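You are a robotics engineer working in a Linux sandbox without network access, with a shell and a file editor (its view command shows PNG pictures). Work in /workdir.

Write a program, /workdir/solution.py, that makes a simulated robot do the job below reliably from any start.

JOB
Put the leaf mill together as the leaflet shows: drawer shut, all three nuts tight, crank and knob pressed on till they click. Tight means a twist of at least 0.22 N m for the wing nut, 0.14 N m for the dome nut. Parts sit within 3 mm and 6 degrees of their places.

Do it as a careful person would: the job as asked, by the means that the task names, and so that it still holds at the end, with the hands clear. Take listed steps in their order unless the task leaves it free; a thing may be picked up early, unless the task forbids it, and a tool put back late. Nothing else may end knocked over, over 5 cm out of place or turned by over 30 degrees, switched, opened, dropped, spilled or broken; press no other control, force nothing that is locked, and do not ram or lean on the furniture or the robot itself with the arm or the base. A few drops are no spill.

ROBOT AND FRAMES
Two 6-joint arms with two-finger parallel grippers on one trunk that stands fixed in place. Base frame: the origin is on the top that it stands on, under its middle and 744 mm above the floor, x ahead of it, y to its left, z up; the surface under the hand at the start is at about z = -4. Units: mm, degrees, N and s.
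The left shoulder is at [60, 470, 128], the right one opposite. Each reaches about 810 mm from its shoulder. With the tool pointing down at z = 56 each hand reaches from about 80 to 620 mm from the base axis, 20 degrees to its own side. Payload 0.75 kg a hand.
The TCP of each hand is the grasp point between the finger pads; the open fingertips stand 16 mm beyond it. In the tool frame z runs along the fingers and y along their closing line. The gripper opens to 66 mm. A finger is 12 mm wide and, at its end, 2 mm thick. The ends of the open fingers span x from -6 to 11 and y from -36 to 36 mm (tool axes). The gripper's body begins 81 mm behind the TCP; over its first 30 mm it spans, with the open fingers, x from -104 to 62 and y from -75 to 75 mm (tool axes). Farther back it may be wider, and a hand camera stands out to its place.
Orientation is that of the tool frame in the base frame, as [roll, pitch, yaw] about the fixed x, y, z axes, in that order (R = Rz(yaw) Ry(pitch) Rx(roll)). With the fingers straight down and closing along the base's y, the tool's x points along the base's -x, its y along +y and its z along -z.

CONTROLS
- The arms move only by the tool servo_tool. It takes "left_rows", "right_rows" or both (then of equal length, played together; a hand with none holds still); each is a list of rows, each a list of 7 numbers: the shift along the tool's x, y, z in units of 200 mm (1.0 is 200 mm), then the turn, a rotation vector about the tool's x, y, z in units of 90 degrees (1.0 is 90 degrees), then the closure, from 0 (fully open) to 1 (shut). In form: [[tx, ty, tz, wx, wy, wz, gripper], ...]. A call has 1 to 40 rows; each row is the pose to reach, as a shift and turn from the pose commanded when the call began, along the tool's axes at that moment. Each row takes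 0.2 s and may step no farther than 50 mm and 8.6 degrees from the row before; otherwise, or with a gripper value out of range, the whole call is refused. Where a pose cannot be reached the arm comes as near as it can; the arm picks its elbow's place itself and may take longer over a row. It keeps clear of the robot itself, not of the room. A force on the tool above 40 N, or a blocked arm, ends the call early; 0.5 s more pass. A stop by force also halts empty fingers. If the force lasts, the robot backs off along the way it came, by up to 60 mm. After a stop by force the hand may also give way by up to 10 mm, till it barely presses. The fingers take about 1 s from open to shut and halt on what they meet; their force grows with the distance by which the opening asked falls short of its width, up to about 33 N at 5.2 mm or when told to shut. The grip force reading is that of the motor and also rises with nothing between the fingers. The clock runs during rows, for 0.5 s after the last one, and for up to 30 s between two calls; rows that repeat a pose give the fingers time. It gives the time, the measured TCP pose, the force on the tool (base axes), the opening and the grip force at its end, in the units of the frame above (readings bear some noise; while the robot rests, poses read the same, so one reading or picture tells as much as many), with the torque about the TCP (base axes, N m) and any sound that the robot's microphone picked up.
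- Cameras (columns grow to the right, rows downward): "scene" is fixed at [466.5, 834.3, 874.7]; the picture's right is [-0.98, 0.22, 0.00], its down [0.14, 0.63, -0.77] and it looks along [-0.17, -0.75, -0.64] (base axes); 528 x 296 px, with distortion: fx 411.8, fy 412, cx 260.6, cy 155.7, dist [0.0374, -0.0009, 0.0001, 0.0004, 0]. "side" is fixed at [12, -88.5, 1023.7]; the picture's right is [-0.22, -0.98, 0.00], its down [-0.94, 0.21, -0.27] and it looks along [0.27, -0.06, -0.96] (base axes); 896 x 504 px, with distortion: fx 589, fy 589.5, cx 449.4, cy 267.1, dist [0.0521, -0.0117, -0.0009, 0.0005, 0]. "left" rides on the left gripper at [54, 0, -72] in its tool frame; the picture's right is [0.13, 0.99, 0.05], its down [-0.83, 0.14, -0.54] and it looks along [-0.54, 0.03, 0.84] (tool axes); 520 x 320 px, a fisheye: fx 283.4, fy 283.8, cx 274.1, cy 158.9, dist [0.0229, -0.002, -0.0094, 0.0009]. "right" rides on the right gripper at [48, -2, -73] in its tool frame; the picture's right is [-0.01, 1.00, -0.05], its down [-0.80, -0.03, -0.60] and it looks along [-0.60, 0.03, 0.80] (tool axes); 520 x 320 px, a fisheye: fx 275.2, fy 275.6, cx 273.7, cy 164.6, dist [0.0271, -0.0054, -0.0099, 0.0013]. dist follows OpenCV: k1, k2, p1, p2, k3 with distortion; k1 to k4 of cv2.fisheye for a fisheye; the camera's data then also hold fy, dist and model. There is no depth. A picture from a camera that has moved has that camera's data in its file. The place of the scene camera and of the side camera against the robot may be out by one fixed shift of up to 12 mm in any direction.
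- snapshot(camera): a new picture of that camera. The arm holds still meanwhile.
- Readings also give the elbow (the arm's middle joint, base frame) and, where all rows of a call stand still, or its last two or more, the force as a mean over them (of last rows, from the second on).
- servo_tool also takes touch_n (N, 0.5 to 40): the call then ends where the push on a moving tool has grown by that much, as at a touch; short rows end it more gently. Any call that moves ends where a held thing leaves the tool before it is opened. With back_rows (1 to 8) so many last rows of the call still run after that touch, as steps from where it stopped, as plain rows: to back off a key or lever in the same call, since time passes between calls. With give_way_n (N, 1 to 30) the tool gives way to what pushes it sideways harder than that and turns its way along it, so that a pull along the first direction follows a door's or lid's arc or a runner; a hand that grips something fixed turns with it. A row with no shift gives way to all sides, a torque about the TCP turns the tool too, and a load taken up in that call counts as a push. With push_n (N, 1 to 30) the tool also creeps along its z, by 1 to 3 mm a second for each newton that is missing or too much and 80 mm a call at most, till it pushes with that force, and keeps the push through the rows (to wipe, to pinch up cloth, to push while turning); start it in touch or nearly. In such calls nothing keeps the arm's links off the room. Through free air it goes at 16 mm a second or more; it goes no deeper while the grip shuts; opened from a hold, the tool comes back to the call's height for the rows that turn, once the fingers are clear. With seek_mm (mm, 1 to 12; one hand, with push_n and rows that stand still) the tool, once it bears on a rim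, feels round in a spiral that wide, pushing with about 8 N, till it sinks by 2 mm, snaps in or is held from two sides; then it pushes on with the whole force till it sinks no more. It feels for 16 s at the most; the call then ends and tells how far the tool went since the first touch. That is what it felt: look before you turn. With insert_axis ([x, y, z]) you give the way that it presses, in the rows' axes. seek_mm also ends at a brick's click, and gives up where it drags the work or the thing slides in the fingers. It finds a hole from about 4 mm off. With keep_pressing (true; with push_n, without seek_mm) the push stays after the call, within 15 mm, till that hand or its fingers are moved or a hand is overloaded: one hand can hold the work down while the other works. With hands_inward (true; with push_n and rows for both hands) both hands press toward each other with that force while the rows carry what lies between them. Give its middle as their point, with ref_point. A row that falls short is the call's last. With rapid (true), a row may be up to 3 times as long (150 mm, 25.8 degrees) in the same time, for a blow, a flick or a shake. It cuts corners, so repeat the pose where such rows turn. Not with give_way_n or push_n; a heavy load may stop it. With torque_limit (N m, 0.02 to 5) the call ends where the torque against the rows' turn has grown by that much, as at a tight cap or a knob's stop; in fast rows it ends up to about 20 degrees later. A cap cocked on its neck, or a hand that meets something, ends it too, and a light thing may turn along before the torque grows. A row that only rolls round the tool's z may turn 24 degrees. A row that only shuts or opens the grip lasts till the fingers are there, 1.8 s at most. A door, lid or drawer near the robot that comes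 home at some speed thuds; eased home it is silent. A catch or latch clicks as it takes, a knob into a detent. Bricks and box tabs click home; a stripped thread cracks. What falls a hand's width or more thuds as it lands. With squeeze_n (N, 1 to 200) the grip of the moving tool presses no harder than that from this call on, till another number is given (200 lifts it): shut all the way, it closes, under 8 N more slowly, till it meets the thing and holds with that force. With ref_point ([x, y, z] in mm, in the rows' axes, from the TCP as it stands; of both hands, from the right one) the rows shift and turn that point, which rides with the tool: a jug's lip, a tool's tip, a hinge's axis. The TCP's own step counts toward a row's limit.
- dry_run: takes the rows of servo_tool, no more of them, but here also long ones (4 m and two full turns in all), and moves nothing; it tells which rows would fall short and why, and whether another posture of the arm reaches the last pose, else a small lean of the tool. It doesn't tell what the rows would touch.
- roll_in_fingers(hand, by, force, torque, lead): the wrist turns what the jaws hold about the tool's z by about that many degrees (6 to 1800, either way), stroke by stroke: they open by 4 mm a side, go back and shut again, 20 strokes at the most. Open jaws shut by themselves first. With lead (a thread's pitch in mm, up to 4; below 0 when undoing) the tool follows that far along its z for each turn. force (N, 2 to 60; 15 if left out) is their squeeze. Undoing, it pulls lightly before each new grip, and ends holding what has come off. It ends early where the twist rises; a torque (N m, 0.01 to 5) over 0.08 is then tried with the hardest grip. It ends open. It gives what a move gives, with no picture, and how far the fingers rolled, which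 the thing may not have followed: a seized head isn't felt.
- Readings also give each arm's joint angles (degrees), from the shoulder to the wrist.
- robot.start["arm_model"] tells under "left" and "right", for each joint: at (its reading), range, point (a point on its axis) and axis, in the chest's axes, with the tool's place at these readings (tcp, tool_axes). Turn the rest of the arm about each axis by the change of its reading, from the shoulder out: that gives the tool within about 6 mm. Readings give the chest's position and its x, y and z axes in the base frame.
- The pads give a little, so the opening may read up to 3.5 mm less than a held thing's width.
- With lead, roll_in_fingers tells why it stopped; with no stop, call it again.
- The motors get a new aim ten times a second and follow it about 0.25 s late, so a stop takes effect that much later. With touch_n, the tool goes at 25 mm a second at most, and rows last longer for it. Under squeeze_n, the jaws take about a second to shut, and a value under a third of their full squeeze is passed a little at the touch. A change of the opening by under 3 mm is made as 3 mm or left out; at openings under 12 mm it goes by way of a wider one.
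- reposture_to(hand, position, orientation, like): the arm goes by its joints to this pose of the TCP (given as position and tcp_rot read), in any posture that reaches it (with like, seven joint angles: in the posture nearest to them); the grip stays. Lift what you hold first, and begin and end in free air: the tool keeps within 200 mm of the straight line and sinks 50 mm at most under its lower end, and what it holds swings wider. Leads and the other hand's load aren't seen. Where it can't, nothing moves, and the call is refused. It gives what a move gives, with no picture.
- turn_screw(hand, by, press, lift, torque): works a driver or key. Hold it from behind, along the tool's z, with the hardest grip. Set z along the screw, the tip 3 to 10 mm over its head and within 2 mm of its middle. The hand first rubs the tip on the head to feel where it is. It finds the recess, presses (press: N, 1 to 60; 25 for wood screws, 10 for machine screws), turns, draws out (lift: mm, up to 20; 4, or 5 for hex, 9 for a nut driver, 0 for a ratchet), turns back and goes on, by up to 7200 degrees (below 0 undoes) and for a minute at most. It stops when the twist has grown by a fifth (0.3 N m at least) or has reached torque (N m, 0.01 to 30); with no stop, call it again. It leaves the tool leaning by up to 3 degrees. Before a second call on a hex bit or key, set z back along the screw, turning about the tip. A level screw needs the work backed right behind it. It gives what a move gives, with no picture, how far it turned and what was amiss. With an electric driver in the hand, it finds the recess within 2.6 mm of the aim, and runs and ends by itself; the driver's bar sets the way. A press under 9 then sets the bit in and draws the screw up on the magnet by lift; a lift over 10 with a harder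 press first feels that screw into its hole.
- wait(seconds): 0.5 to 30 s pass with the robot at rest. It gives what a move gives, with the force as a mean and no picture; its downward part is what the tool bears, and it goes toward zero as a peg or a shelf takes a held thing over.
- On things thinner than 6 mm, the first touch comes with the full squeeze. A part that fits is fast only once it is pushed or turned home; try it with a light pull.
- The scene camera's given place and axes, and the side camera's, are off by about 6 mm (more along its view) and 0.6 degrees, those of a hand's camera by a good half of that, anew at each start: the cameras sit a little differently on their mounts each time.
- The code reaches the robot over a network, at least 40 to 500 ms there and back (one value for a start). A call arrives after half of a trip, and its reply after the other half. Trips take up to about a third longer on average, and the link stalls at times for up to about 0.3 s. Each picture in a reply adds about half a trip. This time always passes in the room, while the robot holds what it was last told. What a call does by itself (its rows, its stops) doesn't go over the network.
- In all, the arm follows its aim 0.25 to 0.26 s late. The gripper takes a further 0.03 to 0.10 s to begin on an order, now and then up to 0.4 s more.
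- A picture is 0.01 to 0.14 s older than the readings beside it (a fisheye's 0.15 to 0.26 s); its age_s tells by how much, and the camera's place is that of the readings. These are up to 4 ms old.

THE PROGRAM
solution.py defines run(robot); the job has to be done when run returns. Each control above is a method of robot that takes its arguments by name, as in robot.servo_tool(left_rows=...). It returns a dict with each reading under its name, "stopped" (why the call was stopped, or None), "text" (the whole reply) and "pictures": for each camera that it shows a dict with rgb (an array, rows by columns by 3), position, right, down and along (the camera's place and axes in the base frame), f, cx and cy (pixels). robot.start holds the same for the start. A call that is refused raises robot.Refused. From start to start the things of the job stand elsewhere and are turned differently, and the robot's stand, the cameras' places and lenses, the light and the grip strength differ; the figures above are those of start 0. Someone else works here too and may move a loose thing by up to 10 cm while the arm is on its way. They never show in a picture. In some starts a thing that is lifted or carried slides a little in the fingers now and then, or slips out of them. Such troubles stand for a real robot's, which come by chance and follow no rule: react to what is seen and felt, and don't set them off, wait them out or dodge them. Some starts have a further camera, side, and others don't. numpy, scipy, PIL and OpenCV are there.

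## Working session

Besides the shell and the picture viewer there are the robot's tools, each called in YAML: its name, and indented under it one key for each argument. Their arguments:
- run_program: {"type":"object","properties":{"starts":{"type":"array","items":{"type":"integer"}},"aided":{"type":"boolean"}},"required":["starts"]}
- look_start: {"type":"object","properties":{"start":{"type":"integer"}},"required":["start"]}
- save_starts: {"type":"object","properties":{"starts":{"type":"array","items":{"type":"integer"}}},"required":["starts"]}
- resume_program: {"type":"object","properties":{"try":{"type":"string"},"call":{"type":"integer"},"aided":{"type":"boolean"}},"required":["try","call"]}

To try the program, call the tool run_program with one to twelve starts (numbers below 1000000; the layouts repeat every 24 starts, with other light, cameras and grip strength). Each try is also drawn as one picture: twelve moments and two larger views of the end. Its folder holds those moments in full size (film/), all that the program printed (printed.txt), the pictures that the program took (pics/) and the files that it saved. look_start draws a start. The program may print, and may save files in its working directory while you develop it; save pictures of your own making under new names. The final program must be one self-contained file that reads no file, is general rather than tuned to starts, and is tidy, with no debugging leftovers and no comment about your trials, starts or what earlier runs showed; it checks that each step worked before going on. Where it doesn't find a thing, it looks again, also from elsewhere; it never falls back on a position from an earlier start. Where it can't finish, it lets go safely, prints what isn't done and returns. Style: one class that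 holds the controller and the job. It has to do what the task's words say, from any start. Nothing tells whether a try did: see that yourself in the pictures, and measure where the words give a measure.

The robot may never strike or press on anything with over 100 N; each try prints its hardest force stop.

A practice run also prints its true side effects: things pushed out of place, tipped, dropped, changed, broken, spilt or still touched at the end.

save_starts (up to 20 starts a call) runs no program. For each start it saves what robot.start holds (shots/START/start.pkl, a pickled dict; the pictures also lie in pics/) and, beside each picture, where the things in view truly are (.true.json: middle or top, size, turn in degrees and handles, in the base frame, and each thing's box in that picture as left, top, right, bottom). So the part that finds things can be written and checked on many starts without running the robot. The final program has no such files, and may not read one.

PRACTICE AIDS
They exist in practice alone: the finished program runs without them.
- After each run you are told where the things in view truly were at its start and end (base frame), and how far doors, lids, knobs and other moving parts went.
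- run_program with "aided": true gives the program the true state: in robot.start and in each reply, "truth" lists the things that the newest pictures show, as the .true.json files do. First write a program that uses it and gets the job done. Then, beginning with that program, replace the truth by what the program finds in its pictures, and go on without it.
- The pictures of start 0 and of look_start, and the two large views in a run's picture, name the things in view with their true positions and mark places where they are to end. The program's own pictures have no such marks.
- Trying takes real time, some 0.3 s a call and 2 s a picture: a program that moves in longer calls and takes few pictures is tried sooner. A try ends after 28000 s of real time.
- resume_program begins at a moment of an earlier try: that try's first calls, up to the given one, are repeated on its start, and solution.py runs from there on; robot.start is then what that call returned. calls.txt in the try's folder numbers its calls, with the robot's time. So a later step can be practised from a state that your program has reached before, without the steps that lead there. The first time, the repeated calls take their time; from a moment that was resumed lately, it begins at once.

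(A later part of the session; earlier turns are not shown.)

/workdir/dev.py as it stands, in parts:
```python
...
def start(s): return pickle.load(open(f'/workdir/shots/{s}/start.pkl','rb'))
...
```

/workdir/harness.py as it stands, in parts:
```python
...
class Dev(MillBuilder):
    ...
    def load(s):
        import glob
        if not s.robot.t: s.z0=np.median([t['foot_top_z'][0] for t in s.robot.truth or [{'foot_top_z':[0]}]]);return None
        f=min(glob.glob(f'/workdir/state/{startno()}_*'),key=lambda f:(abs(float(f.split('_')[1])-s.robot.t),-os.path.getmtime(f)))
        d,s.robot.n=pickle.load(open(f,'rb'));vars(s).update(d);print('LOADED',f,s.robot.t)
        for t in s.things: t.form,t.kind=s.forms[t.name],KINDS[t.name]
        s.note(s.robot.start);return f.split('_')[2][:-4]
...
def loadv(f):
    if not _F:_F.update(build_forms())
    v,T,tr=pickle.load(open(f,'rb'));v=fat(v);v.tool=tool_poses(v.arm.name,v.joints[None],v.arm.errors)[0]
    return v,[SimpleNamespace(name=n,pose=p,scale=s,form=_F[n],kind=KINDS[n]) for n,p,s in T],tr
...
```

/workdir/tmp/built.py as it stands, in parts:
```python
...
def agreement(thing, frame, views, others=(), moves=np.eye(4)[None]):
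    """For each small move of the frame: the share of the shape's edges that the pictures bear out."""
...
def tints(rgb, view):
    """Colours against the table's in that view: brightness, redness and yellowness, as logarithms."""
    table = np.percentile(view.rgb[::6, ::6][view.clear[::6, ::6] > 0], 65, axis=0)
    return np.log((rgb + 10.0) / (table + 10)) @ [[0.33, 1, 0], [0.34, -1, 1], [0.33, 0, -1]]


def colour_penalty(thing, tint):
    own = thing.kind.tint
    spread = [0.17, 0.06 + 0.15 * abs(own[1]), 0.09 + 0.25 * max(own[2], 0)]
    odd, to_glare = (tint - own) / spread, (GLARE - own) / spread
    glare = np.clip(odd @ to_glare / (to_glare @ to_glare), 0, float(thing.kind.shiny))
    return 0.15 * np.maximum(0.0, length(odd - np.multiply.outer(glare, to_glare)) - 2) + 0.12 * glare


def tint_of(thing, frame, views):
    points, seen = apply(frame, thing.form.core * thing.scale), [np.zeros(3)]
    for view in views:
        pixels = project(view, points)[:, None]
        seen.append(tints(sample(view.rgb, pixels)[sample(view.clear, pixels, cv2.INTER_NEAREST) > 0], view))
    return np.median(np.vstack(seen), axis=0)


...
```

```bash
cd /workdir && sed -n 381,700p src/z3_job.py; cat dev_steps.py; cat harness.py
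```

```text
        self.open_to(arm, 0)
        self.glide(arm, end, 4, push=0 * EZ)
        for force in (8, 15, 25)[:2 + step.tries]:
            if not self.press(self.mill.pose[:3, 0] * force, end):
                break
            print('  tip', (arm.tool - end)[:3, 3]) #D
        self.press(0 * EZ)
        self.glide(arm, shifted(arm.tool, EZ * 10 - EX * 15))
        self.open_to(arm, 33)
        drawer.pose = self.seat(0, SILL, FRONT)
        self.measure(drawer, [6, 1, 0.3, 0, 0, 1], yaw=0)
        if self.in_mill(drawer.pose)[0] < FRONT - 1.6 - 0.4 * step.tries:
            raise Trouble("the drawer isn't shut")

    # ------------------------------------------------------------ the nuts

    def pivot(self, spot, lean=0 * EZ):
        """A frame for the right hand to turn in: its x points away from the shoulder."""
        return pose(spot, turn(lean) @ turn(EZ * heading(spot - shoulder("right"))))

    def bearing(self, pivot):
        return heading(-self.right.tool[:3, 0] @ pivot[:3, :3])

    def sweep(self, pivot, end, **options):
        """Turns the right hand, with the fingertips at the pivot, to a bearing. Tells whether it was stopped."""
        start = self.bearing(pivot)
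        tools = [pivot @ fingertips(start + (end - start) * share) for share in shares(abs(end - start) / 8, ease=True)]
        return bool(self.follow(self.right, joints_for(self.right, tools), **options)["stopped"])

    def stroke(self, step, pivot, twist):
        """Turns a nut clockwise for one stroke. The stroke ends where the nut first resists, and the
        next one goes in small steps. Tells whether the twist was reached."""
        arm = self.right
        while self.bearing(pivot) > -100:
            if step.snug:
                self.sweep(pivot, self.bearing(pivot) - 20 * twist, push=0 * EZ)
                print("   twist", round(self.bearing(pivot)), arm.torque[2]) #D
                if arm.torque[2] >= twist:
                    return True
            elif self.sweep(pivot, max(self.bearing(pivot) - 110, -110), push=0 * EZ, torque_limit=twist / 2) or (
                    arm.torque[2] > 0.14):
                step.snug = True
                return False
        step.snug = arm.torque[2] > 0.12
        return False

    def spanner_lean(self, step):
        """The lean at which the hand turns over a wing nut within reach and clear of the spindle."""
        clearance, points, options = self.room(step.thing), hand_points(self.right.opening), []
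        for lean in flat_grid(14, 3.5):
            high, low = (self.pivot(self.seat(step.y, z)[:3, 3], lean) for z in (143, 116))
            reach = leeway(joints_for(self.right, [high @ fingertips(angle) for angle in (-110, 0, 110)])).min()
            tools = np.array([low @ fingertips(angle) for angle in range(-130, 141, 10)])
            options.append((min(reach, 8) / 2 + clearance(tools, points[points[:, 2] < -50], 9).min() - length(lean) / 3, lean))
        print("lean", *max(options, key=lambda option: option[0])) #D
        return max(options, key=lambda option: option[0])[1]

    def fit_wing_nut(self, step):
        """Sets a wing nut on its stud and turns it by its wings, with the open fingers as a spanner."""
        arm, nut = self.right, step.thing
        if not nut.on_mill:
            self.find_spindle()
            self.bring(step)
            self.release(arm, 2, 20)
        self.open_to(arm, 15.8 * self.scale + 4.7)
        lean, height = self.spanner_lean(step), min(self.in_mill(nut.pose)[2], step.z)
        for count in range(30):
            pivot = self.pivot(self.seat(step.y, height + 9)[:3, 3], lean)
            above, wings = shifted(pivot, EZ * 18), heading(nut.pose[:3, 1] @ pivot[:3, :3])
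            if count == 0:
                self.travel(arm, above @ fingertips(wrapped(wings - 50, 180) + 50))
            self.sweep(above, wrapped(wings - 50, 180) + 50)
            view = self.look(arm)
            nut.pose, quality = locate(nut, upright(self.seat(step.y, height)[:3, 3], heading(nut.pose[:3, 0])), [view],
                                       [0.8, 0.8, 0, 0, 0, 25])
            off = wrapped(heading(nut.pose[:3, 1] @ pivot[:3, :3]) - wings, 180)
            print("   wings off", off.round(), round(quality, 2)) #D
            if count % 5 == 0: self.show(view, nut, "wings") #D
            if abs(off) > 20:
                self.sweep(above, wrapped(wings + off - 50, 180) + 50)
            self.settle(arm, pivot @ fingertips(self.bearing(pivot)), 1.5)
            tight = self.stroke(step, pivot, WING_NUT_TWIST)
            height = max(PLATE_TOP, height - 0.62)
            nut.pose = upright(self.seat(step.y, height)[:3, 3], heading(-arm.tool[:3, 0]) + 135)
            self.sweep(pivot, self.bearing(pivot) + 20, push=0 * EZ)
            self.glide(arm, above @ fingertips(self.bearing(pivot)))
            if tight:
                self.measure(nut, [0.8, 0.8, 3, 0, 0, 20])
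                if self.in_mill(nut.pose)[2] < PLATE_TOP + 2 + 0.4 * step.tries:
                    return
                break
        raise Trouble("a wing nut isn't tight")

    def find_crank(self):
        """Sees where the crank points and how the spindle stands."""
        crank = self.named("crank")
        yaw = heading(crank.pose[:3, 0])
        for spread in (10, 45):
            self.set_crank(upright(self.seat(0, CRANK_FOOT)[:3, 3], yaw))
            if self.measure(crank, [0.05, 0.05, 0.1, 1.2, 1.2, spread], about=self.seat(0, SPINDLE_FOOT)) > 0.25:
                break
        self.set_crank(crank.pose)

    def set_crank(self, frame):
        """Notes the pose of the crank and of what is fast to it."""
        for step in self.steps:
            if step.name in ("spindle", "crank", "dome nut", "knob") and step.thing.on_mill:
                step.thing.pose = frame @ pose(np.array([0, step.y, step.z - CRANK_FOOT]) * self.scale)

    def turn_crank(self, yaw, within):
        """Takes the crank by its hub, or by the dome nut, and turns it to a yaw in the mill, till both
        its ends lie within so many mm of the mill's middle plane."""
        arm, crank = self.right, self.named("crank")
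        for count in range(6):
            self.find_crank()
            angle = wrapped(yaw - heading((inverse(self.mill.pose) @ crank.pose)[:3, 0]))
            aside = max(abs(self.in_mill(crank.pose @ pose(EY * y))[0]) for y in (0, -CRANK_THROW))
            if abs(angle) < 20 and aside < within + 0.3 * count:
                return
            across = self.bearing_of(crank.pose[:3, 1])
            first, by = min(((first, by) for first in wrapped(across + np.array([0, 180]))
                             for by in (angle, angle - 360 * np.sign(angle))), key=lambda way: max(abs(way[0]), abs(sum(way))))
            pivot = self.straddle_top(first)
            self.open_to(arm, 0)
            last = np.clip(self.bearing(pivot) + by, -160, 160)
            self.sweep(pivot, last, push=0 * EZ)
            self.release(arm, 5, 30)
            self.set_crank(upright(self.seat(0, CRANK_FOOT)[:3, 3], heading(crank.pose[:3, 0]) + last - first))
        raise Trouble("the crank doesn't turn as it should")

    def bearing_of(self, way):
        """The right hand's bearing over the spindle when its camera looks this way."""
        return heading(way @ self.pivot(self.mill.pose[:3, 3])[:3, :3])

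    def straddle_top(self, bearing):
        """Sets the right hand on the mill's axis, open round the dome nut or the crank's hub. Returns the pivot."""
        arm, lean = self.right, length(self.in_mill(self.named("crank").pose)[:2])
        tip, width = (CRANK_TOP + 4.5, 25.8) if self.named("dome nut").on_mill else (CRANK_FOOT + 2.5, 20.8)
        pivot = self.pivot(self.seat(0, tip)[:3, 3])
        arm.closure = max(0.0, 1 - (width * self.scale + 10 + 2 * lean) / 66)
        self.travel(arm, shifted(pivot, EZ * 40) @ fingertips(bearing))
        self.settle(arm, pivot @ fingertips(bearing))
        return pivot

    def hold_crank(self):
        """Turns the crank towards the left hand, which then keeps it from turning along with the dome nut."""
        arm, crank = self.left, self.named("crank")
        fork = pose(np.array([0, 10 - CRANK_THROW, 4]) * self.scale) @ fingertips(90, 70)
        self.turn_crank(180, 5)
        if not self.named("dome nut").on_mill:
            self.find_spindle()
        self.make_way_for(arm)
        arm.closure = 0.25
        self.travel(arm, shifted(crank.pose @ fork, EZ * 45))
        view = self.look(arm)
        seen, quality = locate(crank, crank.pose, [view], [2.5, 2.5, 2, 0, 0, 1])
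        print("left sees", quality, (seen - crank.pose)[:3, 3], arm.joints) #D
        self.settle(arm, seen @ fork, 1.5)
        self.open_to(arm, 19.2 * self.scale + 3)
        self.show(view, crank, "fork", False); self.show(self.look(arm), crank, "fork", False) #D

    def fit_dome_nut(self, step):
        arm, nut = self.right, step.thing
        if not nut.on_mill:
            self.prepare(step)
        self.make_way_for(arm)
        self.hold_crank()
        self.left.busy = True
        if not nut.on_mill:
            self.bring(step)
        spindle, height = self.named("spindle").pose, min(self.in_mill(nut.pose)[2], step.z + step.tight + 0.7)
        for _ in range(25):
            pivot = self.pivot(apply(spindle, EZ * (height + 3.5 - SPINDLE_FOOT) * self.scale))
            if not arm.load:
                arm.closure = 1 - (25.8 * self.scale + 11) / 66
                if length((arm.tool - pivot)[:2, 3]) > 12:
                    self.travel(arm, shifted(pivot, EZ * 25) @ fingertips(130))
                self.sweep(shifted(pivot, EZ * 4), 130)
                self.settle(arm, pivot @ fingertips(130), 0.9)
                self.open_to(arm, 0)
                if abs(arm.opening - 25.3 * self.scale) > 2.5:
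                    raise Lost(nut)
            start, arm.load = self.bearing(pivot), None
            tight = self.stroke(step, shifted(pivot, -EZ), DOME_NUT_TWIST)
            height = max(step.z, height - (start - self.bearing(pivot)) / 290)
            nut.pose = self.seat(0, height)
            self.open_to(arm, 25.8 * self.scale + 11)
            self.show(self.look(arm), nut, "dome", False); self.tell("dome nut", "crank", "bearing bar") #D
            if tight:
                break
        self.glide(arm, shifted(arm.tool, EZ * 30))
        self.let_crank_go()
        if not (self.is_seated(step) and tight):
            raise Trouble("the dome nut isn't tight")

    def let_crank_go(self):
        self.make_way_for(self.left)
        self.left.busy = False
        self.release(self.left, 12, 45)
        self.park(self.left)

    # ------------------------------------------------------------ the whole job

    def straighten_bar(self):
        """Turns the bearing bar back where the crank has dragged it round."""
        bar = self.named("bearing bar")
        for count in range(4):
            self.measure(bar, [2, 2, 0.3, 0, 0, 8])
            twist = wrapped(heading((inverse(self.mill.pose) @ bar.pose)[:3, 0]), 180)
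            if abs(twist) < 2.5 + 0.5 * count:
                return
            if not (choice := self.choose_grasp(self.right, bar, bar.pose, grasps=BAR_END)):
                break
            grasp, bar.pose, _ = choice
            self.grip(self.right, bar, grasp)
            for share in shares(abs(twist) / 10, ease=False):
                self.feed(bar.pose @ upright((0, 0, 0), -twist * share))
            self.release(self.right, 4, 20)
        raise Trouble("the bearing bar isn't straight")

    def straighten(self):
        """Sets the bearing bar and the crank as the leaflet shows them, and the spindle upright. The crank's weight
        draws the spindle over till the bar meets the hopper, so a finger first nudges them all the other way."""
        arm, crank = self.right, self.named("crank")
        self.straighten_bar()
        self.turn_crank(0, 2.5)
        for count in range(4):
            bearing = wrapped(self.bearing_of(self.mill.pose[:3, 0]), 180)
            middle = self.straddle_top(bearing) @ fingertips(bearing)
            gap = (arm.opening - 25.8 * self.scale) / 2
            self.glide(arm, shifted(middle, self.mill.pose[:3, 1] * (gap + 7.5 + count / 2)), 1.5, push=0 * EZ)
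            self.show(self.look(arm), crank, "nudge", False); print("nudged", self.in_mill(arm.tool @ pose(PAD)) - EY * gap); self.tell("dome nut", "hopper") #D
            self.glide(arm, middle, 1, push=0 * EZ)
            self.glide(arm, shifted(middle, EZ * 40))
            self.turn_crank(0, 1.2)
            self.tell("dome nut", "hopper", "clamp plate") #D
            if self.in_mill(crank.pose)[1] > -1.6 - 0.4 * count:
                return self.straighten_bar()
        raise Trouble("the spindle doesn't stand upright")

    def let_go(self):
        """After trouble: a part that is on the mill stays there, any other is set down."""
        for arm in self.arms:
            if arm.load:
                self.check_load(arm)
            thing = arm.load
            if thing is None or thing.on_mill:
                if not arm.busy and (thing or arm.closure == 1):
                    self.release(arm, 5, 20)
            elif thing.name == "spindle":
                block = pose(self.in_peg_block()[:3, 3], (arm.tool @ arm.grip)[:3, :3])
                self.travel(arm, shifted(block, EZ * 40) @ inverse(arm.grip))
                self.lead([shifted(block, EZ * height) for height in (32, 23, 15, 0)], -EZ)
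                self.release(arm, 5, 70)
            else:
                self.set_down(arm, self.place_for_load(arm))
        if self.left.busy:
            self.let_crank_go()

    def place_for_load(self, arm):
        clearance, points = self.room(arm.load), hand_points(arm.opening + 11)
        for place in self.free_places(arm, arm.load, arm.rest):
            frames = place @ upright((0, 0, 0), np.arange(0, 360 if arm.rest[2, 2] > 0.99 else 1, arm.load.kind.period or 30))
            tools = frames @ inverse(arm.grip)
            merit = np.minimum(leeway(joints_for(arm, tools)), clearance(tools, points)) - self.cramping(arm, tools)
            if merit.max() > 4:
                return frames[merit.argmax()]
        raise Trouble(f"there is no place for the {arm.load.name}")

    def attempt(self, action, step=None):
        """Does an action, and tries again after trouble."""
        lost = None
        for count in range(9 if step else 3):
            try:
                if count:
                    self.let_go()
                if lost:
                    self.find_again(lost)
                    lost = None
                return action(step) if step else action()
            except (Trouble, self.robot.Refused) as trouble:
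                print("TROUBLE", trouble, [(f.name, f.lineno) for f in __import__("traceback").extract_tb(trouble.__traceback__)][1:]) #D
                lost, last = getattr(trouble, "thing", lost), trouble
                if step and step.thing.on_mill:
                    step.tries = min(step.tries + 1, 3)
        raise Trouble(last)

    def assign_parts(self):
        """Of two like parts, the one that lies farther left goes to the left."""
        free = sorted(self.things, key=lambda thing: -thing.pose[1, 3])
        for step in self.steps:
            step.thing = free.pop([thing.name for thing in free].index(step.name))

    def do(self, step):
        actions = {"drawer": self.fit_drawer, "wing nut": self.fit_wing_nut, "dome nut": self.fit_dome_nut, "knob": self.fit_knob}
        self.attempt(actions.get(step.name, self.mount), step)

    def build(self):
        left = [step.name for step in self.steps] + ["straightening"]
        try:
            self.attempt(self.find_things)
            self.assign_parts()
            for step in self.steps:
                self.do(step)
                left.pop(0)
            self.attempt(self.straighten)
            print("The mill is put together.")
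        except Trouble as trouble:
            print(f"Stopped, as {trouble}. Not done: {', '.join(left)}.")
        for action in (self.let_go, lambda: self.park(self.right), lambda: self.park(self.left)):
            with suppress(Trouble, self.robot.Refused):
                action()


def run(robot):
    MillBuilder(robot).build()
import sys; sys.path.insert(0,'/workdir')
from harness import *
DROP=()
def drop(m,st):
    first=[1];t=st.thing;a=m.right;rng=np.random.default_rng(m.robot.n)
    def act(st):
        g,t.pose,_=m.prepare(st)
        if not first: return
        m.take(a,t,g);first.pop()
        T=shifted(m.place_for_load(a)@inverse(a.grip),EZ*50)@pose(axes=turn(EY*rng.choice([-20,20])))
        m.travel(a,T);m.open_to(a,66);m.robot.wait(seconds=1);a.opening=0;print('DROPPED')
        try: m.check_load(a)
        finally: a.opening=66;m.look(a);m.tell(t.name)
    try: m.attempt(act,st);print('RESULT',t.pose[:3,3],arccos(t.pose[2,2]));m.look(a)
    except Trouble as e: print('GAVE UP',e)
def run(robot):
    sys.stdout=open('log.txt','w',buffering=1)
    m=Dev(Rob(robot));tag=m.load();fresh(m);t0=time.time()
    names=[];[names.append(s.name+'2'*(s.name in names)) for s in m.steps]
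    steps=[('found',lambda:(m.attempt(m.find_things),m.assign_parts()))]
    if startno() in DROP: steps+=[(n,lambda s=s:drop(m,s)) for n,s in sorted(zip(names,m.steps),key=lambda x:x[0] in('ring burr','spindle','hopper')) if n not in('drawer','clamp plate','spacer','wing nut')]
    else: steps+=[(n,lambda s=s:m.do(s)) for n,s in zip(names,m.steps)]+[('end',lambda:(m.attempt(m.straighten),m.park(m.right),m.park(m.left)))]
    try:
        for n,f in steps[[s[0] for s in steps].index(tag)+1 if tag else 0:]:
            print('STEP',n,'cpu',round(time.process_time()),'wall',round(time.time()-t0));f();m.tell(n.strip('2'));m.save(n)
            if time.time()-t0>7000: break
    except Exception: traceback.print_exc(file=sys.stdout)
import os; os.environ['OPENBLAS_NUM_THREADS']='1'
from lib import *
import traceback
class Rob:
    def __init__(s,r): s.r=r;s.start=r.start;s.Refused=r.Refused;s.n=0;s.truth=r.start.get('truth');s.t=r.start.get('time_s',0);s.last=r.start
    def __getattr__(s,k):
        f=getattr(s.r,k)
        def g(**a):
            r=f(**a);s.n+=1
            if r.get('truth'): s.truth=r['truth']
            if 'time_s' in r and k!='snapshot':
                s.t=r['time_s'];s.last=r;h='left' if 'left_rows' in a or a.get('hand')=='left' else 'right'
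                ex=[l for l in r['text'].split('\n') if not l.startswith(('left','right','chest','time_s','stops so far'))]
                op={x:y for x,y in a.items() if 'rows' not in x}
                print(f"  #{s.n} {s.t:.0f}s {h[0]}",k if k!='servo_tool' else len(a[h+'_rows']),op or '',r[h+'_position'],r[h+'_tcp_rot'],'F',r[h+'_ft_force'],'Tz',r[h+'_wrist_torque'][2],'o',r[h+'_opening'],r[h+'_gripper_force'],ex or r['stopped'] or '')
            return r
        return g
def slim(v): return SimpleNamespace(**{k:x for k,x in vars(v).items() if k not in('edges','clear')})
def fat(v): v.edges=edge_field(v.rgb);v.clear=clear_of_fingers(v,v.opening);return v
def startno(): return int(os.getcwd().split('start')[-1].split('_')[0].split('/')[0])
NM={'crank knob':'knob','powder drawer':'drawer','copper hopper':'hopper'}
class Dev(MillBuilder):
    k=0
    def show(s,view,things,tag,crop=True):
        things=things if isinstance(things,list) else [things];s.k+=1
        im=overlay(view,[(t,t.pose) for t in things],k=3,pad=30,crop=crop)
        im=fitsize(im,400,300);cv2.putText(im,f'{s.k} {tag}',(3,14),0,.5,(255,255,0));cv2.imwrite(f'v{s.k:03d}_{tag}.png',im[...,::-1])
        pickle.dump((slim2(view),[(t.name,t.pose,t.scale) for t in things+s.things],s.robot.truth),open(f'v{s.k:03d}_{tag}.pkl','wb'))
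    def check_grip(s,arm,*a,**k):
        r=super().check_grip(arm,*a,**k);t=arm.load
        for x in s.robot.truth or []:
            if t and NM.get(x['name'],x['name'])==t.name and length(x['centre']-t.pose[:3,3])<60: print('   tip true tilt',x['tilt'],'est',round(float(arccos(t.pose[2,2])),1),'dz',round(x['foot_top_z'][0]-s.z0-(apply(t.pose,t.form.points*t.scale)[:,2].min()-s.table),1))
        return r
    def likely_poses(s,thing,chart,views,rests):
        if s.steps[0].thing:
            s.k+=1;pickle.dump(([slim2(v) for v in views],[(t.name,t.pose,t.scale,t.on_mill) for t in s.things],[t is thing for t in s.things].index(True),s.table,s.robot.truth),open(f'search{s.k:03d}.pkl','wb'))
        return super().likely_poses(thing,chart,views,rests)
    def locked(s,f,*a):
        import fcntl,ctypes
        with open('/workdir/tmp/lock','w') as l:
            fcntl.flock(l,fcntl.LOCK_EX);r=f(*a);ctypes.CDLL(None).malloc_trim(0);return r
    def calibrate(s,*a): return s.locked(super().calibrate,*a)
    def chart_things(s,*a): return s.locked(super().chart_things,*a)
    def tell(s,*names):
        for t in s.robot.truth or []:
            if NM.get(t['name'],t['name']) in names: print('TRUE',t['name'],t['centre'],t['yaw'],t['tilt'],t['foot_top_z'],'mill z',(np.array(t['foot_top_z'])-s.z0)/s.scale)
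    def save(s,tag):
        s.robot.wait(seconds=.5);__import__('ctypes').CDLL(None).malloc_trim(0)
        d={k:v for k,v in vars(s).items() if k not in('robot','views','forms')}
        for t in s.things: t.form=t.kind=None
        os.makedirs('/workdir/state',exist_ok=True)
        pickle.dump((d,s.robot.n),open(f'/workdir/state/{startno()}_{s.robot.t:.1f}_{tag}.pkl','wb'))
        for t in s.things: t.form,t.kind=s.forms[t.name],KINDS[t.name]
        print('SAVED',tag,'call',s.robot.n,s.robot.t)
    def load(s):
        import glob
        if not s.robot.t: s.z0=np.median([t['foot_top_z'][0] for t in s.robot.truth or [{'foot_top_z':[0]}]]);return None
        f=min(glob.glob(f'/workdir/state/{startno()}_*'),key=lambda f:(abs(float(f.split('_')[1])-s.robot.t),-os.path.getmtime(f)))
        d,s.robot.n=pickle.load(open(f,'rb'));vars(s).update(d);print('LOADED',f,s.robot.t)
        for t in s.things: t.form,t.kind=s.forms[t.name],KINDS[t.name]
        s.note(s.robot.start);return f.split('_')[2][:-4]
def slim2(v):
    v=slim(v);v.arm=SimpleNamespace(**{k:x for k,x in vars(v.arm).items() if k!='load'});return v
_F={}
def loadv(f):
    if not _F:_F.update(build_forms())
    v,T,tr=pickle.load(open(f,'rb'));v=fat(v);v.tool=tool_poses(v.arm.name,v.joints[None],v.arm.errors)[0]
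    return v,[SimpleNamespace(name=n,pose=p,scale=s,form=_F[n],kind=KINDS[n]) for n,p,s in T],tr
def fresh(m):
    for s,n in zip(m.steps,STEPS): vars(s).update({k:v for k,v in vars(n).items() if k not in('thing','tries','snug')})
```

```bash
cd /workdir && ls runs/042_start45 | head -20; ls runs/042_start45/pics | head; head -12 runs/042_start45/log.txt | cut -c1-220; df -h . | tail -1; free -m
```

```text
calls.txt
film
film.png
log.txt
pics
printed.txt
solution.py
000_left.json
000_left.png
000_right.json
000_right.png
000_scene.json
000_scene.png
000_side.json
000_side.png
STEP found cpu 2 wall 0
  #1 3s l 19  [363.1, 493.1, 245.6] [-180.0, -15.0, 163.4] F [0.0, 0.5, 3.0] Tz -0.15 o 66.0 0.0 ['stopped in row 4 (left hand): the force on the tool passed its limit at 58 N (the readings are from after the stop); the 
TROUBLE the hand met something [('find_things', 1211), ('survey', 1127), ('swing', 1019)]
  #2 4s l 19  [367.0, 492.3, 245.3] [-178.4, -17.6, 157.9] F [-1.2, -0.4, 3.6] Tz -0.07 o 66.0 0.0 ['stopped in row 4 (left hand): the force on the tool passed its limit at 48 N (the readings are from after the stop); th
TROUBLE the hand met something [('find_things', 1211), ('survey', 1127), ('swing', 1019)]
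  #3 5s l 18  [371.3, 490.6, 246.5] [-176.4, -19.7, 152.8] F [-0.6, -0.1, 2.9] Tz 0.03 o 66.0 0.0 ['stopped in row 4 (left hand): the force on the tool passed its limit at 44 N (the readings are from after the stop); the
TROUBLE the hand met something [('find_things', 1211), ('survey', 1127), ('swing', 1019)]
Traceback (most recent call last):
  File "solution.py", line 25, in run
    print('STEP',n,'cpu',round(time.process_time()),'wall',round(time.time()-t0));f();m.tell(n.strip('2'));m.save(n)
                                                                                  ~^^
  File "solution.py", line 20, in <lambda>
/dev/vda        252G  7.6G   74G  10% /
               total        used        free      shared  buff/cache   available
Mem:            3984         384        3339          13         519        3600
Swap:              0           0           0
```

View /workdir/start0/pics/000_side.png

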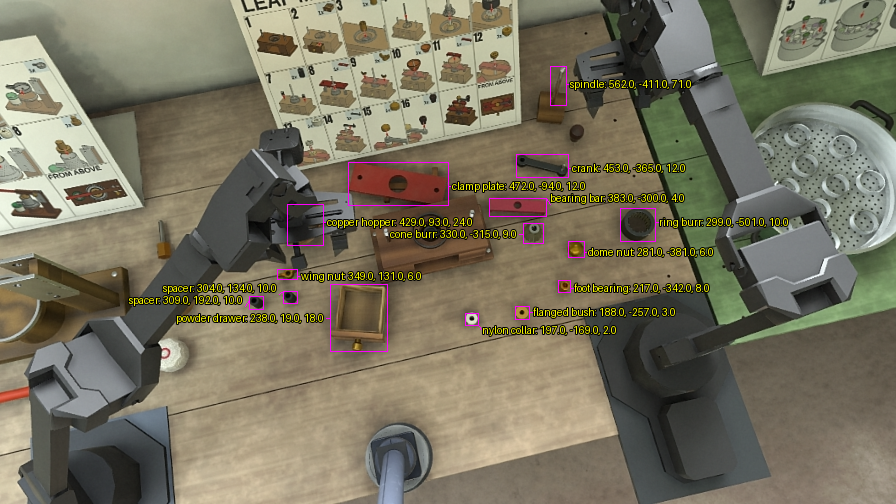

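```bash
cd /workdir && python - <<'E'
import pickle,glob,os
for d in sorted(glob.glob('shots/*'),key=lambda d:int(d.split('/')[-1])):
    s=pickle.load(open(d+'/start.pkl','rb'))
    print(d.split('/')[-1],s['left_position'],[round(x) for x in s['left_tcp_rot']],s['right_position'],[round(x) for x in s['right_tcp_rot']],list(s['pictures']))
E
cat lib.py | head -40; cat t_plan.py
```

```text
0 [285.9, 33.1, 259.8] [179, -1, 180] [410.8, -426.4, 261.3] [-180, -1, -180] ['scene', 'right', 'left', 'side']
1 [300.1, 470.6, 314.4] [-180, -1, -180] [270.4, -228.1, 319.7] [-179, -1, -180] ['scene', 'right', 'left', 'side']
2 [395.7, 468.7, 250.3] [-180, -1, -180] [402.8, -436.7, 256.5] [-180, -1, -180] ['scene', 'right', 'left', 'side']
3 [396.2, 468.8, 285.0] [-180, -1, 180] [303.5, -344.8, 290.5] [-180, -1, 180] ['scene', 'right', 'left', 'side']
4 [396.4, 469.7, 280.3] [180, -1, 180] [267.9, -387.1, 286.4] [-180, -1, 180] ['scene', 'right', 'left', 'side']
5 [300.4, 469.6, 307.9] [180, -1, -180] [271.0, -227.5, 312.4] [-179, 0, -180] ['scene', 'right', 'left', 'side']
6 [285.8, 37.2, 258.9] [179, 0, 180] [328.5, -324.3, 261.3] [-180, -1, -180] ['scene', 'right', 'left', 'side']
7 [342.8, 82.2, 262.2] [179, -1, 180] [334.0, -251.0, 263.4] [-180, -1, -180] ['scene', 'right', 'left', 'side']
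8 [288.1, 23.4, 253.4] [179, 0, 180] [320.2, -330.6, 296.2] [-180, 0, -180] ['scene', 'right', 'left', 'side']
9 [283.3, 53.5, 261.5] [179, 0, 180] [405.1, -355.1, 262.7] [-180, -1, -180] ['scene', 'right', 'left', 'side']
10 [396.1, 469.7, 289.5] [-180, -1, -180] [322.3, -409.4, 296.5] [-180, -1, -180] ['scene', 'right', 'left', 'side']
11 [300.2, 470.1, 324.3] [180, -1, 180] [339.1, -449.0, 342.5] [180, -1, 180] ['scene', 'right', 'left', 'side']
12 [300.4, 469.7, 325.0] [180, -1, -180] [300.2, -469.9, 321.3] [-180, -1, 180] ['scene', 'right', 'left', 'side']
13 [396.7, 470.5, 284.5] [180, -1, 180] [389.4, -446.5, 290.5] [-180, -1, -180] ['scene', 'right', 'left', 'side']
14 [300.1, 469.9, 313.0] [180, -1, 180] [317.7, -444.9, 318.4] [-180, -1, -180] ['scene', 'right', 'left', 'side']
15 [396.4, 470.3, 263.0] [-180, -1, 180] [329.1, -429.7, 267.9] [-180, -1, -180] ['scene', 'right', 'left', 'side']
16 [337.3, 103.6, 267.7] [179, -1, 180] [290.9, -200.2, 303.4] [-179, 0, -180] ['scene', 'right', 'left', 'side']
17 [346.6, 65.6, 259.4] [179, 0, 180] [328.8, -258.2, 290.2] [-180, 0, -180] ['scene', 'right', 'left', 'side']
18 [286.2, 38.2, 279.2] [179, 0, 180] [339.8, -243.0, 256.3] [-179, -1, -180] ['scene', 'right', 'left', 'side']
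19 [300.2, 469.9, 324.2] [180, -1, -180] [327.7, -495.8, 344.8] [180, -1, 180] ['scene', 'right', 'left', 'side']
20 [281.1, 64.2, 267.3] [179, -1, 180] [277.0, -219.8, 327.4] [-179, 0, -180] ['scene', 'right', 'left', 'side']
21 [300.2, 470.2, 322.3] [-180, -1, 180] [349.9, -390.7, 326.6] [-180, -1, -180] ['scene', 'right', 'left', 'side']
22 [396.3, 469.5, 299.7] [-180, -1, -180] [296.4, -295.5, 304.1] [-180, 0, -180] ['scene', 'right', 'left', 'side']
23 [300.2, 469.8, 324.9] [180, -1, 180] [312.3, -278.4, 335.3] [-180, 0, -180] ['scene', 'right', 'left', 'side']
import glob as _g, pickle, json, time, os, sys
_src=''.join(open(_f).read() for _f in sorted(_g.glob('/workdir/src/*.py')))
_fn='/workdir/tmp/built.py'
if not os.path.exists(_fn) or open(_fn).read()!=_src: open(_fn,'w').write(_src)
exec(compile(_src,_fn,'exec'));cv2.setNumThreads(1)
np.set_printoptions(precision=2,suppress=True,linewidth=220)
def rpose(r,h): return pose(r[h+'_position'],Rotation.from_euler('xyz',r[h+'_tcp_rot'],degrees=True).as_matrix())
def cpose(p): return pose(p['position'],Rotation.from_matrix(np.transpose([p['right'],p['down'],p['along']])).as_matrix())
def old_views(run,arms=None):
    L=[x for x in pickle.load(open(run+'/log.pkl','rb')) if x[0]=='snap']; V=[]; arms=arms or {}
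    for h in SIDES:
        l=[x for x in L if x[1]==h]
        if not l: continue
        M=np.mean([inverse(rpose(x[4],h))@cpose(x[3]['pictures'][h]) for x in l],0);M[:3,:3]=Rotation.from_matrix(M[:3,:3]).as_matrix()
        p=l[0][3]['pictures'][h]
        arms.setdefault(h,SimpleNamespace(name=h,mount=M,errors=0*ERROR_SPREAD,focal=np.array([p['f'],p['fy']])))
        g=np.array([x[3]['pictures'][h]['rgb'][...,1] for x in l]); m=cv2.erode((np.percentile(g,70,axis=0)>85).astype(np.uint8),disc(4))
        for x in l:
            p=x[3]['pictures'][h]
            v=SimpleNamespace(arm=arms[h],joints=joints_at(h,rpose(x[4],h)),rgb=p['rgb'],tone=np.log(p['rgb'].astype(np.float32)+10),clear=m,dist=p['dist'],middle=np.array([p['cx'],p['cy']]),opening=x[4][h+'_opening'],truth=x[3].get('truth'),tag=x[2])
            place_view(v);V.append(v)
    return arms,V
def ray(v,uv):
    n=cv2.fisheye.undistortPoints(np.asarray(uv,float).reshape(-1,1,2),np.array([[v.focal[0],0,v.middle[0]],[0,v.focal[1],v.middle[1]],[0,0,1]]),np.array(v.dist,float)).reshape(-1,2)
    return unit(np.c_[n,np.ones(len(n))]@v.pose[:3,:3].T)
def sheet(ims,n,path,scale=1):
    h=max(i.shape[0] for i in ims);w=max(i.shape[1] for i in ims)
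    ims=[cv2.copyMakeBorder(np.ascontiguousarray(i),0,h-i.shape[0],0,w-i.shape[1],0) for i in ims]
    while len(ims)%n: ims.append(np.zeros_like(ims[0]))
    o=np.vstack([np.hstack(ims[i:i+n]) for i in range(0,len(ims),n)])
    if scale!=1:o=cv2.resize(o,None,fx=scale,fy=scale,interpolation=cv2.INTER_CUBIC if scale>1 else cv2.INTER_AREA)
    cv2.imwrite(path,o[...,::-1] if o.ndim==3 else o)
def tri(obs):
    A=np.zeros((3,3));b=np.zeros(3)
    for v,uv in obs:
        d=ray(v,uv)[0];M=np.eye(3)-np.outer(d,d);A+=M;b+=M@v.pose[:3,3]
    return np.linalg.solve(A,b)
def rect(v,F,ax,ur,vr,w,k=4,gam=.7,g=10):
    """rectify on plane of frame F; ax=(u axis,v axis), w=third coordinate"""
    U,W=np.meshgrid(np.arange(ur[0],ur[1],1/k),np.arange(vr[1],vr[0],-1/k));P=np.full(U.shape+(3,),float(w));P[...,ax[0]]=U;P[...,ax[1]]=W
from harness import *
import io,contextlib
F=build_forms()
import lib; lib.nearest_views=lambda *a:[];lib.build_forms=lambda:F;lib.locate=lambda t,f,*a,**k:(f,1)
from scipy.interpolate import RegularGridInterpolator as RG
KO=RG(([-15,0,20,35],[0,25,90,145,165,181]),[[121,138,180,205,205,205],[135,155,176,172,166,166],[205,200,183,148,131,131],[240,230,186,142,128,128]])
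class Fake(MillBuilder):
    def __init__(s,n):
        st=pickle.load(open(f'shots/{n}/start.pkl','rb'));super().__init__(SimpleNamespace(start=st,Refused=ZeroDivisionError))
        A,s.table,_,_=pickle.load(open(f'data/survey{n}.pkl','rb'));s.notes=[];s.cur='';s.rowsn=0
        for a,b in zip(s.arms,A): a.errors=b.errors;s.set(a,joints_for(a,[PARKED[a.name]])[0])
        for nm,p,c in pickle.load(open(f'data/things{n}.pkl','rb')):
            s.scale=c;t=s.new_thing(nm);t.pose=p;s.things.append(t)
        s.mill=s.things[0];s.plate_rest=apply(s.named("clamp plate").pose, table_grid((-55, -80), (56, 81), 10, 0).reshape(-1, 3));s.assign_parts()
    def set(s,a,j): a.joints=np.array(j);a.tool=tool_poses(a.name,a.joints[None],a.errors)[0]
    def follow(s,a,path,**k):
        path=np.array(path);l=leeway(path).min();s.rowsn+=len(path)
        if a.closure<1: a.opening=66-66*a.closure
        if l<0: s.notes.append(f'{s.cur}:lee{l:.0f}j{np.minimum(path-JOINT_RANGE[0],JOINT_RANGE[1]-path).min(0).argmin()+1}{a.name[0]}@{sys._getframe(2).f_code.co_name}')
        P=hand_points(a.opening);T=tool_poses(a.name,path[::2],a.errors);c=s.room(a.load)(T,P[P[:,2]<-30],6).min()
        if c<2.5: s.notes.append(f'{s.cur}:hit{c:.1f}@{sys._getframe(2).f_code.co_name}')
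        if not all(s.is_allowed(a,t,103) for t in T[T[:,2,3]<90]): s.notes.append(f'{s.cur}:body@{sys._getframe(2).f_code.co_name}')
        s.set(a,path[-1]);s.clicked=sys._getframe(2).f_code.co_name in("press_home","fit_knob") and sys._getframe(1).f_code.co_name=="press" or s.clicked;return {'stopped':None}
    def open_to(s,a,o): a.closure=1-o/66;a.opening=min(66,o) or s.w
    def grip(s,a,t,g): s.w=g.width*t.scale;super().grip(a,t,g)
    def look(s,a): return None
    def show(s,*a):pass
    def tell(s,*a):pass
    def refit(s,*a): return True
    def likeness(s,*a): return 1
    def check_grip(s,a): pass
    def stroke(s,st,p,t): s.sweep(p,-110);st.snug+=1;s.w=25.5*s.scale;return st.snug>2
    def is_allowed(s,a,t,r=110):
        p=(apply(t,PAD)-shoulder(a.name))*[1,1,0];y=abs(wrapped(heading(-t[:3,0])-heading(p)));l=np.clip(90-arccos(t[:3,2]@unit(-t[:3,0]*[1,1,0])),-15,35)
        return length(p)-(r-105)>KO([l,y])[0]
    def look_at(s,a,p,c=2,*r,**k):
        v=super().look_at(a,p,c,*r,**k)
        if len(v)<c: s.notes.append(f'{s.cur}:views{len(v)}')
        return v
    def find_spindle(s):
        s.look_at(s.right,s.seat(0,195)[:3,3],2,135);s.named('spindle').pose=s.seat(0,SPINDLE_FOOT)@pose(axes=turn(turn(EZ*rng.uniform(0,360))@EX*(1 if s.named('flanged bush').on_mill else 3.8)));return 1
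    def measure(s,t,sp,yaw=None,about=None):
        s.look_at(s.right,apply(t.pose,t.form.middle*[1,1,1.7]*t.scale),2,120+t.form.radius/2,yaw)
        if t.name in('foot bearing','ring burr','flanged bush','crank','knob'): t.pose[2,3]=s.goal_of(next(x for x in s.steps if x.thing is t))[2,3]
        if 'nut' in t.name: t.pose[2,3]=s.seat(0,107.7 if 'wing' in t.name else 196)[2,3]
        return 1
    def twist(s): b=s.named('bearing bar');b.pose=b.pose@upright((0,0,0),9)
    def move_aside(s,st):
        p=st.thing.pose[:2,3].round();super().move_aside(st);s.notes.append(f'>{st.name.split()[-1][:4]}'+('' if p[1]>0 else 'R'))
if __name__=='__main__':
  for n in map(int,sys.argv[1:]):
    rng=np.random.default_rng(n);m=Fake(n);t0=time.process_time()
    with contextlib.redirect_stdout(open(f'tmp/plan{n}.txt','w')):
        for st in m.steps:
            m.cur=st.name.split()[-1]
            try: {"drawer": m.fit_drawer, "wing nut": m.fit_wing_nut, "dome nut":m.fit_dome_nut,"knob": lambda st:(m.fit_knob(st),m.twist(),m.straighten())}.get(st.name,m.mount)(st)
            except Trouble as e:
                m.notes.append(f'!!{st.name}: {e} @{[f.name for f in traceback.extract_tb(e.__traceback__)][-3:]}');st.thing.pose=m.seat(st.y,st.z,FRONT*(st.name=='drawer'));st.thing.on_mill=True;m.right.load=m.left.load=None
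    print(n,f'{time.process_time()-t0:.0f}s',*dict.fromkeys(m.notes),flush=True)
```

View /workdir/runs/042_start45/pics/000_scene.png

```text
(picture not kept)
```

```bash
cd /workdir && cp -r src tmp/src_v4 && for f in runs/04[0-2]_start*/log.txt; do awk -v f=$f '/^STEP/{st=$2} /^width/{w=$0; g=last} /^  #/{last=$1" "$2" "$5" "$6" "$7} /left the tool/{print f, st, "| grip", g, "| lost", $1,$2,$4,$5,$6,$7, substr($0,index($0,"stopped in row"),18)}' $f; done | sed 's/runs\///; s/\/log.txt//' | cut -c1-170
cat > tmp/tc.py <<'E'
import sys; sys.path.insert(0,'/workdir')
from harness import *
import glob,collections
D=collections.defaultdict(list)
for f in sorted(glob.glob('/workdir/runs/04[0-2]_start*/v*_pre.pkl')):
    try: v,T,tr=loadv(f)
    except Exception as e: continue
    t=T[0]
    a=agreement(t,t.pose,[v])[0]
    if a>0.5: D[t.name].append((int(f.split('start')[1].split('/')[0]),a,*tint_of(t,t.pose,[v])))
pickle.dump(dict(D),open('/workdir/tmp/tints.pkl','wb'))
for n,d in D.items():
    d=np.array(d);p=colour_penalty(SimpleNamespace(kind=KINDS[n]),d[:,2:])
    print(f'{n:13}',len(d),'nom',KINDS[n].tint,'med',np.median(d[:,2:],0),'sd',d[:,2:].std(0),'pen',np.percentile(p,[50,90,100]),'starts',sorted(set(d[p>.15,0].astype(int).tolist())))
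E
python tmp/tc.py
```

```text
040_start27 wing | grip #591 1452s [225.4, 30.3, 14.9] | lost #709 1774s 7 [341.6, -10.0, 125.0] stopped in row 3 (
041_start30 wing | grip #620 1323s [234.5, 14.5, 12.4] | lost #772 1706s 7 [339.8, -11.6, 126.7] stopped in row 3 (
041_start30 wing | grip #818 1794s [215.2, 14.3, 12.8] | lost #970 2178s 7 [344.2, -159.9, 125.8] stopped in row 4 (
041_start31 wing | grip #621 1274s [228.5, 28.2, 11.6] | lost #770 1637s 7 [347.1, -26.3, 127.7] stopped in row 3 (
041_start33 clamp | grip #1087 2041s [455.5, -144.3, 23.4] | lost #1088 2043s 8 [456.8, -145.1, 44.5] stopped in row 7 (
041_start34 cone | grip #279 586s [234.0, -392.2, 26.3] | lost #280 588s 8 [233.4, -392.6, 45.0] stopped in row 8 (
041_start34 ring | grip #399 822s [178.3, -301.3, 24.1] | lost #607 1191s 2 [348.3, -119.4, 109.3] stopped in row 1 (
041_start34 ring | grip #639 1258s [333.5, -108.4, 103.2] | lost #778 1482s 7 [364.9, -126.3, 93.0] stopped in row 3 (
041_start35 wing | grip #547 1136s [227.2, 19.5, 18.2] | lost #668 1435s 7 [328.5, -59.8, 130.0] stopped in row 4 (
041_start35 wing | grip #710 1525s [226.9, 20.3, 18.1] | lost #840 1841s 7 [329.6, -203.4, 130.6] stopped in row 4 (
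041_start36 wing | grip #930 1719s [258.8, 62.7, 20.0] | lost #1047 2011s 8 [314.2, -233.7, 144.8] stopped in row 4 (
041_start37 wing | grip #404 933s [320.3, -38.9, 8.5] | lost #405 934s 8 [321.0, -39.1, 20.6] stopped in row 4 (
042_start32 wing | grip #657 1639s [222.2, 31.4, 11.9] | lost #782 1994s 7 [330.3, -31.0, 121.3] stopped in row 3 (
042_start33 wing | grip #771 1527s [229.1, 25.5, 13.8] | lost #884 1802s 7 [347.8, -37.3, 130.3] stopped in row 4 (
042_start33 wing | grip #929 1891s [230.6, 25.3, 13.4] | lost #1045 2172s 7 [350.9, -196.8, 131.0] stopped in row 3 (
042_start34 wing | grip #623 1260s [225.7, 39.1, 14.0] | lost #747 1550s 7 [331.6, -33.1, 126.0] stopped in row 3 (
042_start34 dome | grip #1160 2410s [245.0, -321.9, 12.6] | lost #1163 2417s 20 [305.5, -220.6, 262.7] stopped in row 17 
042_start39 drawer | grip #149 355s [200.1, 54.6, 38.6] | lost #152 361s 20 [185.3, -101.3, 125.7] stopped in row 14 
042_start39 clamp | grip #679 1381s [459.9, -97.4, 29.8] | lost #682 1388s 20 [256.5, -57.8, 242.9] stopped in row 18 
042_start40 cone | grip #308 656s [164.2, -281.7, 35.2] | lost #309 658s 8 [164.0, -282.3, 54.3] stopped in row 6 (
042_start40 wing | grip #639 1297s [207.4, 18.4, 15.5] | lost #776 1615s 7 [322.4, -15.4, 138.0] stopped in row 4 (
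042_start40 bearing | grip #1028 2162s [378.4, -264.5, 25.5] | lost #1031 2167s 20 [377.7, -265.0, 207.2] stopped in row 9 (
042_start41 wing | grip #572 1242s [228.8, 27.5, 15.1] | lost #688 1531s 7 [352.1, -20.3, 128.1] stopped in row 3 (
042_start42 foot | grip #207 507s [88.2, -235.8, 23.2] | lost #210 512s 20 [151.3, -194.9, 119.1] stopped in row 9 (
042_start42 wing | grip #633 1428s [268.4, -3.2, 12.9] | lost #749 1749s 7 [297.2, -100.2, 119.5] stopped in row 4 (
042_start42 wing | grip #633 1428s [268.4, -3.2, 12.9] | lost #767 1781s 7 [297.7, -100.2, 118.9] stopped in row 4 (
042_start42 wing | grip #787 1826s [159.2, -232.2, 12.8] | lost #918 2176s 7 [279.8, -238.4, 119.3] stopped in row 4 (
042_start43 wing | grip #623 1274s [231.5, 23.9, 19.7] | lost #766 1622s 7 [329.4, -61.8, 136.7] stopped in row 4 (
042_start43 wing | grip #816 1712s [230.2, 27.3, 20.6] | lost #957 2058s 7 [315.4, -216.5, 138.5] stopped in row 4 (
042_start43 knob | grip #1370 2916s [284.0, -413.4, 31.6] | lost #1373 2920s 20 [284.2, -413.6, 135.5] stopped in row 5 (
042_start44 wing | grip #790 1876s [209.1, 24.1, 16.0] | lost #920 2228s 7 [320.1, -9.3, 138.5] stopped in row 3 (
042_start44 wing | grip #968 2335s [209.2, 22.4, 15.8] | lost #1099 2691s 7 [319.0, -172.4, 139.6] stopped in row 3 (
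042_start46 spacer | grip #406 884s [189.9, 222.3, 27.7] | lost #409 890s 14 [210.4, 92.6, 57.6] stopped in row 7 (
042_start46 wing | grip #670 1465s [213.2, 12.9, 12.6] | lost #805 1810s 7 [328.9, -10.8, 122.3] stopped in row 4 (
042_start46 wing | grip #856 1910s [212.3, 15.5, 13.2] | lost #990 2252s 7 [326.8, -155.2, 123.7] stopped in row 3 (
042_start46 crank | grip #1164 2618s [431.7, -272.0, 14.7] | lost #1167 2622s 20 [431.3, -269.7, 88.5] stopped in row 4 (
foot bearing  58 nom [-0.5   0.15  0.75] med [-0.57  0.16  0.6 ] sd [0.19 0.06 0.19] pen [0.   0.04 0.17] starts [40]
drawer        28 nom [-0.38  0.14  0.2 ] med [-0.37  0.15  0.26] sd [0.15 0.04 0.13] pen [0.   0.05 0.27] starts [27]
peg block     15 nom [-0.38  0.14  0.2 ] med [-0.28  0.25  0.1 ] sd [0.09 0.05 0.11] pen [0.   0.04 0.07] starts []
cone burr     36 nom [-0.35 -0.03 -0.04] med [-0.44 -0.03  0.05] sd [0.11 0.05 0.08] pen [0.   0.   0.02] starts []
ring burr     28 nom [-0.7  -0.06 -0.14] med [-0.83 -0.    0.  ] sd [0.17 0.04 0.09] pen [0.03 0.19 0.36] starts [34, 35, 39, 43]
spacer        86 nom [-0.9  -0.06 -0.16] med [-0.93 -0.07 -0.2 ] sd [0.15 0.04 0.07] pen [0.   0.   0.18] starts [43]
clamp plate   26 nom [-0.37  0.57 -0.16] med [-0.23  0.46 -0.14] sd [0.13 0.15 0.1 ] pen [0.   0.18 0.27] starts [31, 34, 40, 44]
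wing nut      63 nom [-0.5   0.15  0.75] med [-0.63  0.19  0.78] sd [0.19 0.06 0.3 ] pen [0.01 0.22 0.35] starts [33, 34, 37, 43]
hopper        34 nom [-1.2   0.55  0.62] med [-1.18  0.57  0.47] sd [0.22 0.15 0.2 ] pen [0.   0.11 0.29] starts [33, 38]
bearing bar   31 nom [-0.37  0.57 -0.16] med [-0.37  0.63 -0.1 ] sd [0.18 0.12 0.28] pen [0.03 0.7  0.9 ] starts [37, 40, 41, 44, 46]
flanged bush  27 nom [-0.5   0.15  0.75] med [-0.46  0.15  0.71] sd [0.29 0.07 0.15] pen [0.01 0.1  0.16] starts [46]
nylon collar  23 nom [ 0.35 -0.08 -0.2 ] med [ 0.43 -0.04 -0.22] sd [0.14 0.05 0.08] pen [0.   0.   0.06] starts []
crank         28 nom [-0.46 -0.11 -0.2 ] med [-0.48 -0.1  -0.26] sd [0.17 0.04 0.08] pen [0.   0.   0.18] starts [38]
dome nut      40 nom [-0.5   0.15  0.75] med [-0.5   0.16  0.9 ] sd [0.2  0.06 0.27] pen [0.   0.05 0.22] starts [33, 34, 37]
knob          23 nom [-0.75  0.12 -0.14] med [-0.8   0.11 -0.16] sd [0.13 0.07 0.07] pen [0.   0.   0.02] starts []
spindle       1 nom [-0.3  0.   0. ] med [-0.13 -0.01  0.  ] sd [0. 0. 0.] pen [0. 0. 0.] starts []
```

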